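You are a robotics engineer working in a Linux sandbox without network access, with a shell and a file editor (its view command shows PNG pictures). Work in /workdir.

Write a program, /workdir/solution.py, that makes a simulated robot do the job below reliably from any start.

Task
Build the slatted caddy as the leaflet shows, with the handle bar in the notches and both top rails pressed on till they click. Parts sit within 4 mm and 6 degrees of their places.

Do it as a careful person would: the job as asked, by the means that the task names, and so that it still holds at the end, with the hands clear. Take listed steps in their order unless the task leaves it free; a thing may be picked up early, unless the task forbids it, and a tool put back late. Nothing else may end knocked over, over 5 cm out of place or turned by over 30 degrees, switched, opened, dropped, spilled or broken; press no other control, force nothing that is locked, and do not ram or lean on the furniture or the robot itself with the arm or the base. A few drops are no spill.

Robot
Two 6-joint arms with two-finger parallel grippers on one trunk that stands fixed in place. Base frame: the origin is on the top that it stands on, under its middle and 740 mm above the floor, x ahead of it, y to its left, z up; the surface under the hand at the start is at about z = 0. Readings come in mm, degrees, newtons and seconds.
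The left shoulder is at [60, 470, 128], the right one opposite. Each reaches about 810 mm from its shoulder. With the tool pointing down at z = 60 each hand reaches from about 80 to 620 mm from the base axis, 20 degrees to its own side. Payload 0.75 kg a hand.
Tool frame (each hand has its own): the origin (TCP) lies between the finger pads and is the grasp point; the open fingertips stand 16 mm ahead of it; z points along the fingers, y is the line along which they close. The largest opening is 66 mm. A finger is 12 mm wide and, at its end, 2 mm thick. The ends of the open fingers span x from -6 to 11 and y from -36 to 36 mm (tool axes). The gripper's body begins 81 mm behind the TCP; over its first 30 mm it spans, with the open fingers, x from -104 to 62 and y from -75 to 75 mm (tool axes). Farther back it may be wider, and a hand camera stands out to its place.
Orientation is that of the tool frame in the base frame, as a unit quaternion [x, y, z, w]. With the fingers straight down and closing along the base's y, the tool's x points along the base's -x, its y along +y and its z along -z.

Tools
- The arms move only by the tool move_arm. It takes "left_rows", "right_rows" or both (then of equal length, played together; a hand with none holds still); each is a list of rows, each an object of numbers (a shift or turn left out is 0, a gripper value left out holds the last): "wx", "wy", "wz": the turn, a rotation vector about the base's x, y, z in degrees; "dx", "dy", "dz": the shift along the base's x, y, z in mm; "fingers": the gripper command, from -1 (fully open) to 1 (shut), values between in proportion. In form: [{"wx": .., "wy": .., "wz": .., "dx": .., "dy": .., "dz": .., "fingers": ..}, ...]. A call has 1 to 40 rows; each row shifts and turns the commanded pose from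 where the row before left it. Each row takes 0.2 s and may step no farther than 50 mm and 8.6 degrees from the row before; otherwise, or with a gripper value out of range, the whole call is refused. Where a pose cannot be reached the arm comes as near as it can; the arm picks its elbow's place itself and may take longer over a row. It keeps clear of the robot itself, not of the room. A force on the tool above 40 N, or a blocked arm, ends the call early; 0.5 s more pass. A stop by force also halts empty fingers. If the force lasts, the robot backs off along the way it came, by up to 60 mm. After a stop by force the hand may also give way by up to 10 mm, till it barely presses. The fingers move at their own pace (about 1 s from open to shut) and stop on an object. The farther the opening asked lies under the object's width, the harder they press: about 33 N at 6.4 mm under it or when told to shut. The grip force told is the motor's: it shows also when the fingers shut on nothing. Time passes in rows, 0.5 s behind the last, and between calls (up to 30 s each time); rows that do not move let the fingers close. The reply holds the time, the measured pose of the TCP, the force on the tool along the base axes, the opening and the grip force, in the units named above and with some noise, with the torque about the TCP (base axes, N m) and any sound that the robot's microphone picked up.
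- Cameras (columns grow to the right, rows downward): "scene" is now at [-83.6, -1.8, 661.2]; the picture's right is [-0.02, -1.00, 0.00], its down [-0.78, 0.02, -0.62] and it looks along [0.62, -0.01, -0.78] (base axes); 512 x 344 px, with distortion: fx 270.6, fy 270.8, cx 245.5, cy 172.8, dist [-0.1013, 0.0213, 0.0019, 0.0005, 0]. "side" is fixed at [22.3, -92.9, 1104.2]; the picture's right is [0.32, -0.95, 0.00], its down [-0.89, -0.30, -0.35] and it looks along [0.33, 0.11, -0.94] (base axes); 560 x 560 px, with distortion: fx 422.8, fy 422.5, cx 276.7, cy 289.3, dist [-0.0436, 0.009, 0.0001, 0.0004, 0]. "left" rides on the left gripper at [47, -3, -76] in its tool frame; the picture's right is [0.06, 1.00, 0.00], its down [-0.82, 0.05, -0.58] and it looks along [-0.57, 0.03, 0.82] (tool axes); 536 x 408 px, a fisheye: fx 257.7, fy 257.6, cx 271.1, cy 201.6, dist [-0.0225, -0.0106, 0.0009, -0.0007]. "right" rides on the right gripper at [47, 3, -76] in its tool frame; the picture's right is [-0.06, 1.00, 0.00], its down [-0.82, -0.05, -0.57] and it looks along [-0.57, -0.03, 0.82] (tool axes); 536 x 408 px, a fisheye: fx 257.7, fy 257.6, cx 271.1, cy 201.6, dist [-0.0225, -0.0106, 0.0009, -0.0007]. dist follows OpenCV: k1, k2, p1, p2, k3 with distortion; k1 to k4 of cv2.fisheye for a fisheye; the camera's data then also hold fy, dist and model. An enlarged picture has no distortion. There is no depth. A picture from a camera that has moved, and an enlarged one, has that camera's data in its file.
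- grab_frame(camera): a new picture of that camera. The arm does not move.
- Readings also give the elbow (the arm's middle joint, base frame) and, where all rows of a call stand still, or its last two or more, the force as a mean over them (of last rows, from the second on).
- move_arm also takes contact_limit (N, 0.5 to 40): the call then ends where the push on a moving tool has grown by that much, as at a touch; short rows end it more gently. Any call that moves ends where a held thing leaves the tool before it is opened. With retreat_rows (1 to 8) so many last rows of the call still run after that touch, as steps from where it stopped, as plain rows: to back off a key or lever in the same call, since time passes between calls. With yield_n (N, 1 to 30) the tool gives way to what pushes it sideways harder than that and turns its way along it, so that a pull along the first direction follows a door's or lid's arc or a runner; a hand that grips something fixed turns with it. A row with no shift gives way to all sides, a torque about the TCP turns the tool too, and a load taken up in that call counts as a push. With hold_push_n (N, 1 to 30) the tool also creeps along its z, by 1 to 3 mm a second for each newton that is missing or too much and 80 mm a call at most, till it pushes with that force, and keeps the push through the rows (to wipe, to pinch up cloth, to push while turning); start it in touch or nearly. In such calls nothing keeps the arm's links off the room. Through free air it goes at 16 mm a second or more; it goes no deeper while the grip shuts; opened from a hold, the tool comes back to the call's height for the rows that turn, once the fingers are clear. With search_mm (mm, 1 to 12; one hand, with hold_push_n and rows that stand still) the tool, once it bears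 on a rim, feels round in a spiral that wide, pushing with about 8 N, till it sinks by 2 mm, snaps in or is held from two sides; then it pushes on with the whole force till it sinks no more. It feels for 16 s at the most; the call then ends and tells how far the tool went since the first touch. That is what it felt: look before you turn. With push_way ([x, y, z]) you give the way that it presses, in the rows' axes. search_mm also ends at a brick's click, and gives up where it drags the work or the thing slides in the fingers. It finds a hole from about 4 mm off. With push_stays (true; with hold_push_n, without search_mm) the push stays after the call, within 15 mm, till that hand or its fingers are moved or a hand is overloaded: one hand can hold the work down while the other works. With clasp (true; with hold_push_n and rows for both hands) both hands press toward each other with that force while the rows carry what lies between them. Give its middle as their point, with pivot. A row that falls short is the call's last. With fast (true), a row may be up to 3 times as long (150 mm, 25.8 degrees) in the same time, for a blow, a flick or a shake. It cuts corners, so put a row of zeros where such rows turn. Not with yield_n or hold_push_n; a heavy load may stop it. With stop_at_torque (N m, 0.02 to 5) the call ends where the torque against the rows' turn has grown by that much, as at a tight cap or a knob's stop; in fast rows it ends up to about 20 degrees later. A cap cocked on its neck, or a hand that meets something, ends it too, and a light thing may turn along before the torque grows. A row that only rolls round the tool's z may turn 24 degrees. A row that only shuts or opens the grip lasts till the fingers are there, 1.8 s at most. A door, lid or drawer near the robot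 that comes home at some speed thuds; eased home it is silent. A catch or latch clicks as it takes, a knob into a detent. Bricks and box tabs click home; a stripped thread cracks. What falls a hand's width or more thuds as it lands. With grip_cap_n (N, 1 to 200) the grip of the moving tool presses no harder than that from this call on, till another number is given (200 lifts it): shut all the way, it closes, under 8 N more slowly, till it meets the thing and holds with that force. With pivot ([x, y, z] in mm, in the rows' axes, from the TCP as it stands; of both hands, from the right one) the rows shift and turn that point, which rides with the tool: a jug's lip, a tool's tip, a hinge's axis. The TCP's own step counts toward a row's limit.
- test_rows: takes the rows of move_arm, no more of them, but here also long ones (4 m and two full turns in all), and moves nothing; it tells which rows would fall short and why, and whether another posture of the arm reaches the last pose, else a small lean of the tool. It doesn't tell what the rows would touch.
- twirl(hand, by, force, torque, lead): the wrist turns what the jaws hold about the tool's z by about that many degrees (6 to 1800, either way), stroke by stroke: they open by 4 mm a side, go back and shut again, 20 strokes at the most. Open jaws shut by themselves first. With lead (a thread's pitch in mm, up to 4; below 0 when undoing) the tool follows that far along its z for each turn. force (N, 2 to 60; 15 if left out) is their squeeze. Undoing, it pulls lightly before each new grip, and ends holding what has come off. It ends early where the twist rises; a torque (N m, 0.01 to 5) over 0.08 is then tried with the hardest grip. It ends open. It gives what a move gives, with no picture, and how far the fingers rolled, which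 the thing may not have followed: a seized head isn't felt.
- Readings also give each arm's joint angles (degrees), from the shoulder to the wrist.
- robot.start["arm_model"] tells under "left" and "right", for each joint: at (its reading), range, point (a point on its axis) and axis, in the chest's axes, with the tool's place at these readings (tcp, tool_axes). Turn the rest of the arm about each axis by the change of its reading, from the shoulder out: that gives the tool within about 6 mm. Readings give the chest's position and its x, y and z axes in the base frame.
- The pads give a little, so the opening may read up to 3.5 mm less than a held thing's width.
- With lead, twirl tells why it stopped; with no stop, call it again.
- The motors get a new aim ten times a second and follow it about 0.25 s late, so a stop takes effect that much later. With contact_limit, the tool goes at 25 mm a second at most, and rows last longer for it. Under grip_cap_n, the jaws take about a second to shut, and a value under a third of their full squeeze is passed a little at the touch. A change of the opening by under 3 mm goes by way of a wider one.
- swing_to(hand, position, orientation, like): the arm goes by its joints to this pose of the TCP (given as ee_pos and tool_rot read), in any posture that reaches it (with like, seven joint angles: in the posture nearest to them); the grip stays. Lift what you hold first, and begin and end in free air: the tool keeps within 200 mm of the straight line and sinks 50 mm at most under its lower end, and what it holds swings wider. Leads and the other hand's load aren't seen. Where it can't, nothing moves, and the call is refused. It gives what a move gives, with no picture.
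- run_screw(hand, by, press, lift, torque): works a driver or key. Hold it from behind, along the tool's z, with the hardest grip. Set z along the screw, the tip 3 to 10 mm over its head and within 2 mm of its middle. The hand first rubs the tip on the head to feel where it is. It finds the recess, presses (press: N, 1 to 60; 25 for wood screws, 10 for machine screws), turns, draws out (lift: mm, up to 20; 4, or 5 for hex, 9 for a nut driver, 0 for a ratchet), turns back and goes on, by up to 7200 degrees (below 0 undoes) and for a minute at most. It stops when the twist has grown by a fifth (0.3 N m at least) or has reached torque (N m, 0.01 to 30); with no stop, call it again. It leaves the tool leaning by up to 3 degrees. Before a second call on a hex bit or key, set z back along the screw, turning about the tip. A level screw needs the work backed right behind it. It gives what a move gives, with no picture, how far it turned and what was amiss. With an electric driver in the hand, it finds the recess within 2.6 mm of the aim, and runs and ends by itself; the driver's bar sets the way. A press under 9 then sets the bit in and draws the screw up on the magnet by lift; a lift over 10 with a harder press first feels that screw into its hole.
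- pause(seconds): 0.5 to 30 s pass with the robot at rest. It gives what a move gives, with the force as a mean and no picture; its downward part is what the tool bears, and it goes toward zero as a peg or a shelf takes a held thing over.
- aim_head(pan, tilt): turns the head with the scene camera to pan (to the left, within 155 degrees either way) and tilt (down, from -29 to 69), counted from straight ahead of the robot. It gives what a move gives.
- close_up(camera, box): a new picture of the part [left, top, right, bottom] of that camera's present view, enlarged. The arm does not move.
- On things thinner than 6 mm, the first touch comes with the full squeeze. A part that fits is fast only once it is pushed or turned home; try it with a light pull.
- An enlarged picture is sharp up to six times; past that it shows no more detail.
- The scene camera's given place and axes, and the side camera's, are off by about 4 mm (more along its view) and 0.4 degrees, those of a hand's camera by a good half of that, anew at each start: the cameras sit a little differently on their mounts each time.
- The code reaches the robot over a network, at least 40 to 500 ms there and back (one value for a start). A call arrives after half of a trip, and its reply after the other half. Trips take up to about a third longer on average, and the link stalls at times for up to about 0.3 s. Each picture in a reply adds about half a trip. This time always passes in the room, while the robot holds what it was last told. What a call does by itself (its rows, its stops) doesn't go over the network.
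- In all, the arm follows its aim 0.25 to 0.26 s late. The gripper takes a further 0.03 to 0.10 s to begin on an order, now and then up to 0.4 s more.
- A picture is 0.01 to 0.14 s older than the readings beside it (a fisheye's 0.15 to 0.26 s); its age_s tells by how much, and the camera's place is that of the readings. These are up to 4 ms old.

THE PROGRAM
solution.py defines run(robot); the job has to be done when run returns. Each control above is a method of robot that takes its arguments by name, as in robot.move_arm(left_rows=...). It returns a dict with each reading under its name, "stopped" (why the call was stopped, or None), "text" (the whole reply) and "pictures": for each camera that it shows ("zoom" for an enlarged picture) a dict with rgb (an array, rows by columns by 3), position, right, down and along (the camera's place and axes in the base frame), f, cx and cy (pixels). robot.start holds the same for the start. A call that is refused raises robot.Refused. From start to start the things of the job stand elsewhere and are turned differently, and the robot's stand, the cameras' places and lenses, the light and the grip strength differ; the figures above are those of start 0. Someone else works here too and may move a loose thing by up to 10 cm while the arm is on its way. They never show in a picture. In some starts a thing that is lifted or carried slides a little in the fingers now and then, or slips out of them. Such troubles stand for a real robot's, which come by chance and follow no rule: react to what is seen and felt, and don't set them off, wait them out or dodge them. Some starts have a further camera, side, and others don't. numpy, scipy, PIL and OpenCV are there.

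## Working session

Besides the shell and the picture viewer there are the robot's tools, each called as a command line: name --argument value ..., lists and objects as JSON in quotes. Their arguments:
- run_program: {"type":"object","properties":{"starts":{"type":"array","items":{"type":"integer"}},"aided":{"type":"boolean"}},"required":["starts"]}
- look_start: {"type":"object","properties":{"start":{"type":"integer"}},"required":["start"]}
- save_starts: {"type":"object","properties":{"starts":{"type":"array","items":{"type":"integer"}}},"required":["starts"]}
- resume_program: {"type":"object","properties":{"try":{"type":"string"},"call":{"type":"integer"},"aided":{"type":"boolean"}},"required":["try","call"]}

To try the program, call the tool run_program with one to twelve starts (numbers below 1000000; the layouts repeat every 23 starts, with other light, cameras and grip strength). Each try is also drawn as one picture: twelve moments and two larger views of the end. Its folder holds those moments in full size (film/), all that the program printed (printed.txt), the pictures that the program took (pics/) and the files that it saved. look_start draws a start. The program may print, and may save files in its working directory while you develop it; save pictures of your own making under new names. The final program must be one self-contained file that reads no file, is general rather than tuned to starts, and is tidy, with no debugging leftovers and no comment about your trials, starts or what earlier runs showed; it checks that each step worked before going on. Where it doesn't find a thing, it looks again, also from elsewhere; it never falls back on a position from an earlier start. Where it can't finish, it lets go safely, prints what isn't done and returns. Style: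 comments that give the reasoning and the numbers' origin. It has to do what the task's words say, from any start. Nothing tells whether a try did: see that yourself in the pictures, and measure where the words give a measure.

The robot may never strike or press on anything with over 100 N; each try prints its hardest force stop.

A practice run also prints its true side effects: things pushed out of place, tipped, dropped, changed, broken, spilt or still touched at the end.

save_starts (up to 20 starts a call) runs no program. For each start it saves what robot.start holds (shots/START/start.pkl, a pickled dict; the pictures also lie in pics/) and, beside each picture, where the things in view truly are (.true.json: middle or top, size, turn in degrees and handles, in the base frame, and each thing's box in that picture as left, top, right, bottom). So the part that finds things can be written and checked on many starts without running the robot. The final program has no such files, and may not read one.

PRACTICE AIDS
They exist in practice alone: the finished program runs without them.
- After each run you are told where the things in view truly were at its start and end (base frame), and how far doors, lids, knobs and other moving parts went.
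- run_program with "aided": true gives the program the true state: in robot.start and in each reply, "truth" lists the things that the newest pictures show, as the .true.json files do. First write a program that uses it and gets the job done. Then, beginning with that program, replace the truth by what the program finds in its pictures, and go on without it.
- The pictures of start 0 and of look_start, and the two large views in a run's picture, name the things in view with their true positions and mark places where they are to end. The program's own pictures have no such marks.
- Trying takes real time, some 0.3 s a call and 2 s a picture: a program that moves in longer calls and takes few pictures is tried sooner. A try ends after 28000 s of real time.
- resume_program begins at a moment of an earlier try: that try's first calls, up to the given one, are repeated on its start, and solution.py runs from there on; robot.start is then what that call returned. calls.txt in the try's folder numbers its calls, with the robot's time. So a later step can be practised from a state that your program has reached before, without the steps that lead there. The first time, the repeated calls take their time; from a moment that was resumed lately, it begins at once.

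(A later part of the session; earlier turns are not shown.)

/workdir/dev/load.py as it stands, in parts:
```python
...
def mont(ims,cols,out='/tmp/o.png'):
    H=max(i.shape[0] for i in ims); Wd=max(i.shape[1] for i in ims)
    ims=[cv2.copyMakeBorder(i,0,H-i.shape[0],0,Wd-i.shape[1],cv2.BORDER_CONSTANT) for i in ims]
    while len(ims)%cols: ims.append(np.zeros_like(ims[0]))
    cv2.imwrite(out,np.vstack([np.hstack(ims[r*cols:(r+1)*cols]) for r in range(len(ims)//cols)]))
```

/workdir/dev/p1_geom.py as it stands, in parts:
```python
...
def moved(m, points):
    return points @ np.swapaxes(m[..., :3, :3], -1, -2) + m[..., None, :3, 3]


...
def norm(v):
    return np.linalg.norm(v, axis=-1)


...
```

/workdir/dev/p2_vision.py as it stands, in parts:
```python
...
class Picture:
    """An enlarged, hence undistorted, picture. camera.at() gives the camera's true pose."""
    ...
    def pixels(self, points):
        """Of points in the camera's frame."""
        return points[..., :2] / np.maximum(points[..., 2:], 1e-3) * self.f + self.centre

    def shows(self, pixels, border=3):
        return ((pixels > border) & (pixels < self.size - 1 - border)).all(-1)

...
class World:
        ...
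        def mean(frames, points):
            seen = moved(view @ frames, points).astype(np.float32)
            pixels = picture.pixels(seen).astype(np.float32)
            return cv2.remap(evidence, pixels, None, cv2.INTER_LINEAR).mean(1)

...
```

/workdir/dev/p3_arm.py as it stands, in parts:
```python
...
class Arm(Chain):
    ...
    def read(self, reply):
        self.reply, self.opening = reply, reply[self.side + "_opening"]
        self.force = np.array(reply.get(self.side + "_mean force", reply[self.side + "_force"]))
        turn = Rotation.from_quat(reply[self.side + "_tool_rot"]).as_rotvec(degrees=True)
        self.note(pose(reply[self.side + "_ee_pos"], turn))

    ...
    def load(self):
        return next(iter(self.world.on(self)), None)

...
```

View /tmp/o.png

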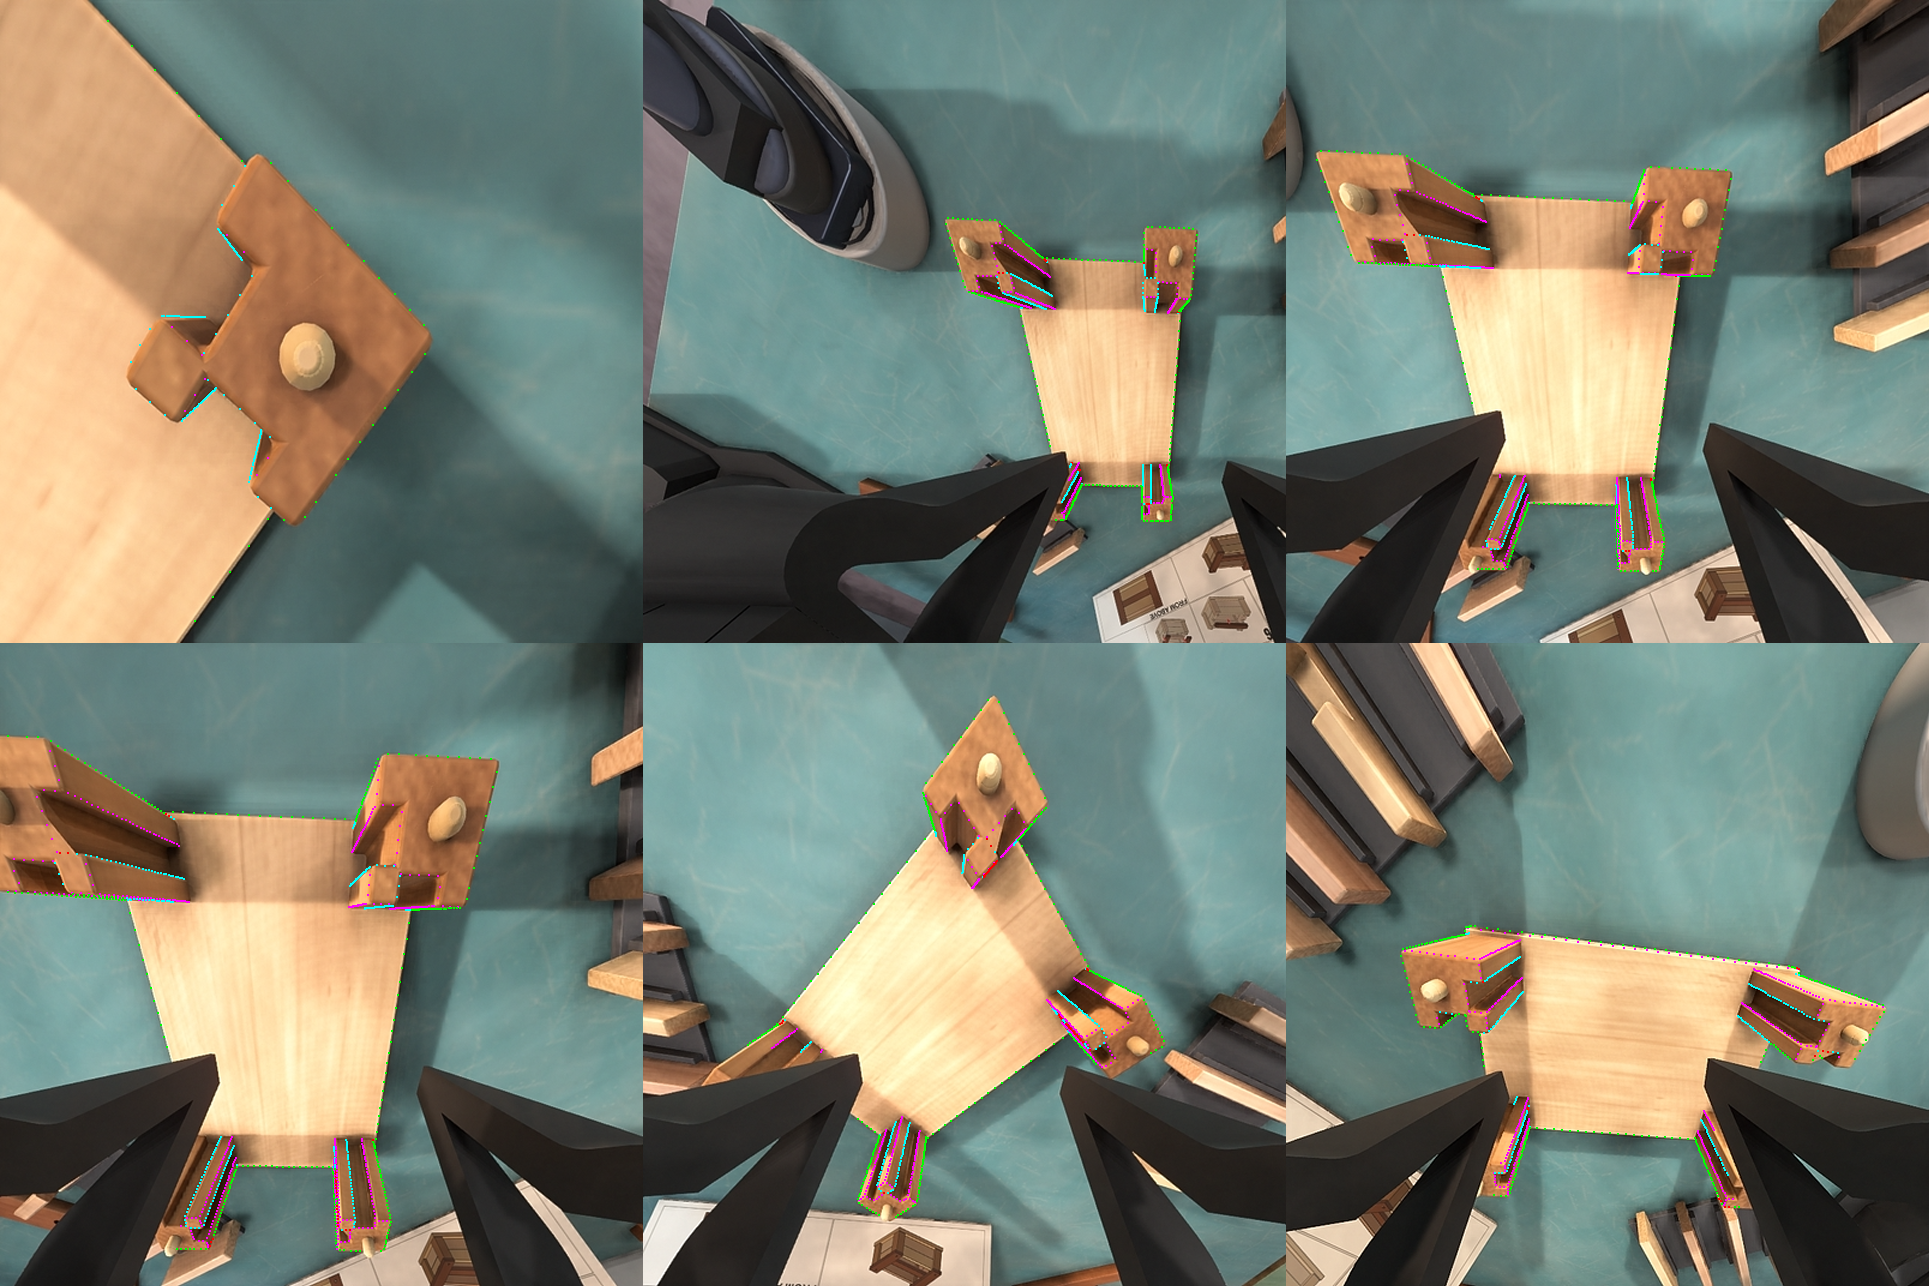

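```bash
cd /workdir && cat > /tmp/c.py <<'E'
exec(open('/workdir/dev/load.py').read())
V=pickle.load(open('/tmp/views.pkl','rb')); S=14; g=(np.arange(616)-308+.5)/S
ims=[]
for z in (105,119,100):
    acc=[]
    for k,(p,M,s) in enumerate(V):
        if s<.9 or 17<=k<28 or k>35: continue
        P=Picture(p,None); eye=inv(M)[:3,3]
        for sx,sy in CORNERS:
            c=np.array([sx*100,sy*62,z])
            if norm(eye[:2]-c[:2])>.75*(eye[2]-z) or not P.shows(P.pixels(moved(M,c[None])),60)[0]: continue
            gx,gy=np.meshgrid(g,g); pts=np.stack([sx*(100+gx),sy*(62+gy),0*gx+z],-1)
            acc.append(cv2.remap(p['rgb'][...,::-1],P.pixels(moved(M,pts)).astype(np.float32),None,cv2.INTER_CUBIC))
    print(len(acc)); im=np.mean(acc,0); im=np.clip((im-im.mean())*1.5+128,0,255).astype(np.uint8)
    for v in (-17,-9,-6.65,0,6.65,17):
        u=int(308+v*S)
        for t in range(0,616,12): im[u,t:t+3]=255; im[t:t+3,u]=255
    ims.append(im)
mont(ims,3)
E
python /tmp/c.py
```

```text
33
26
33
```

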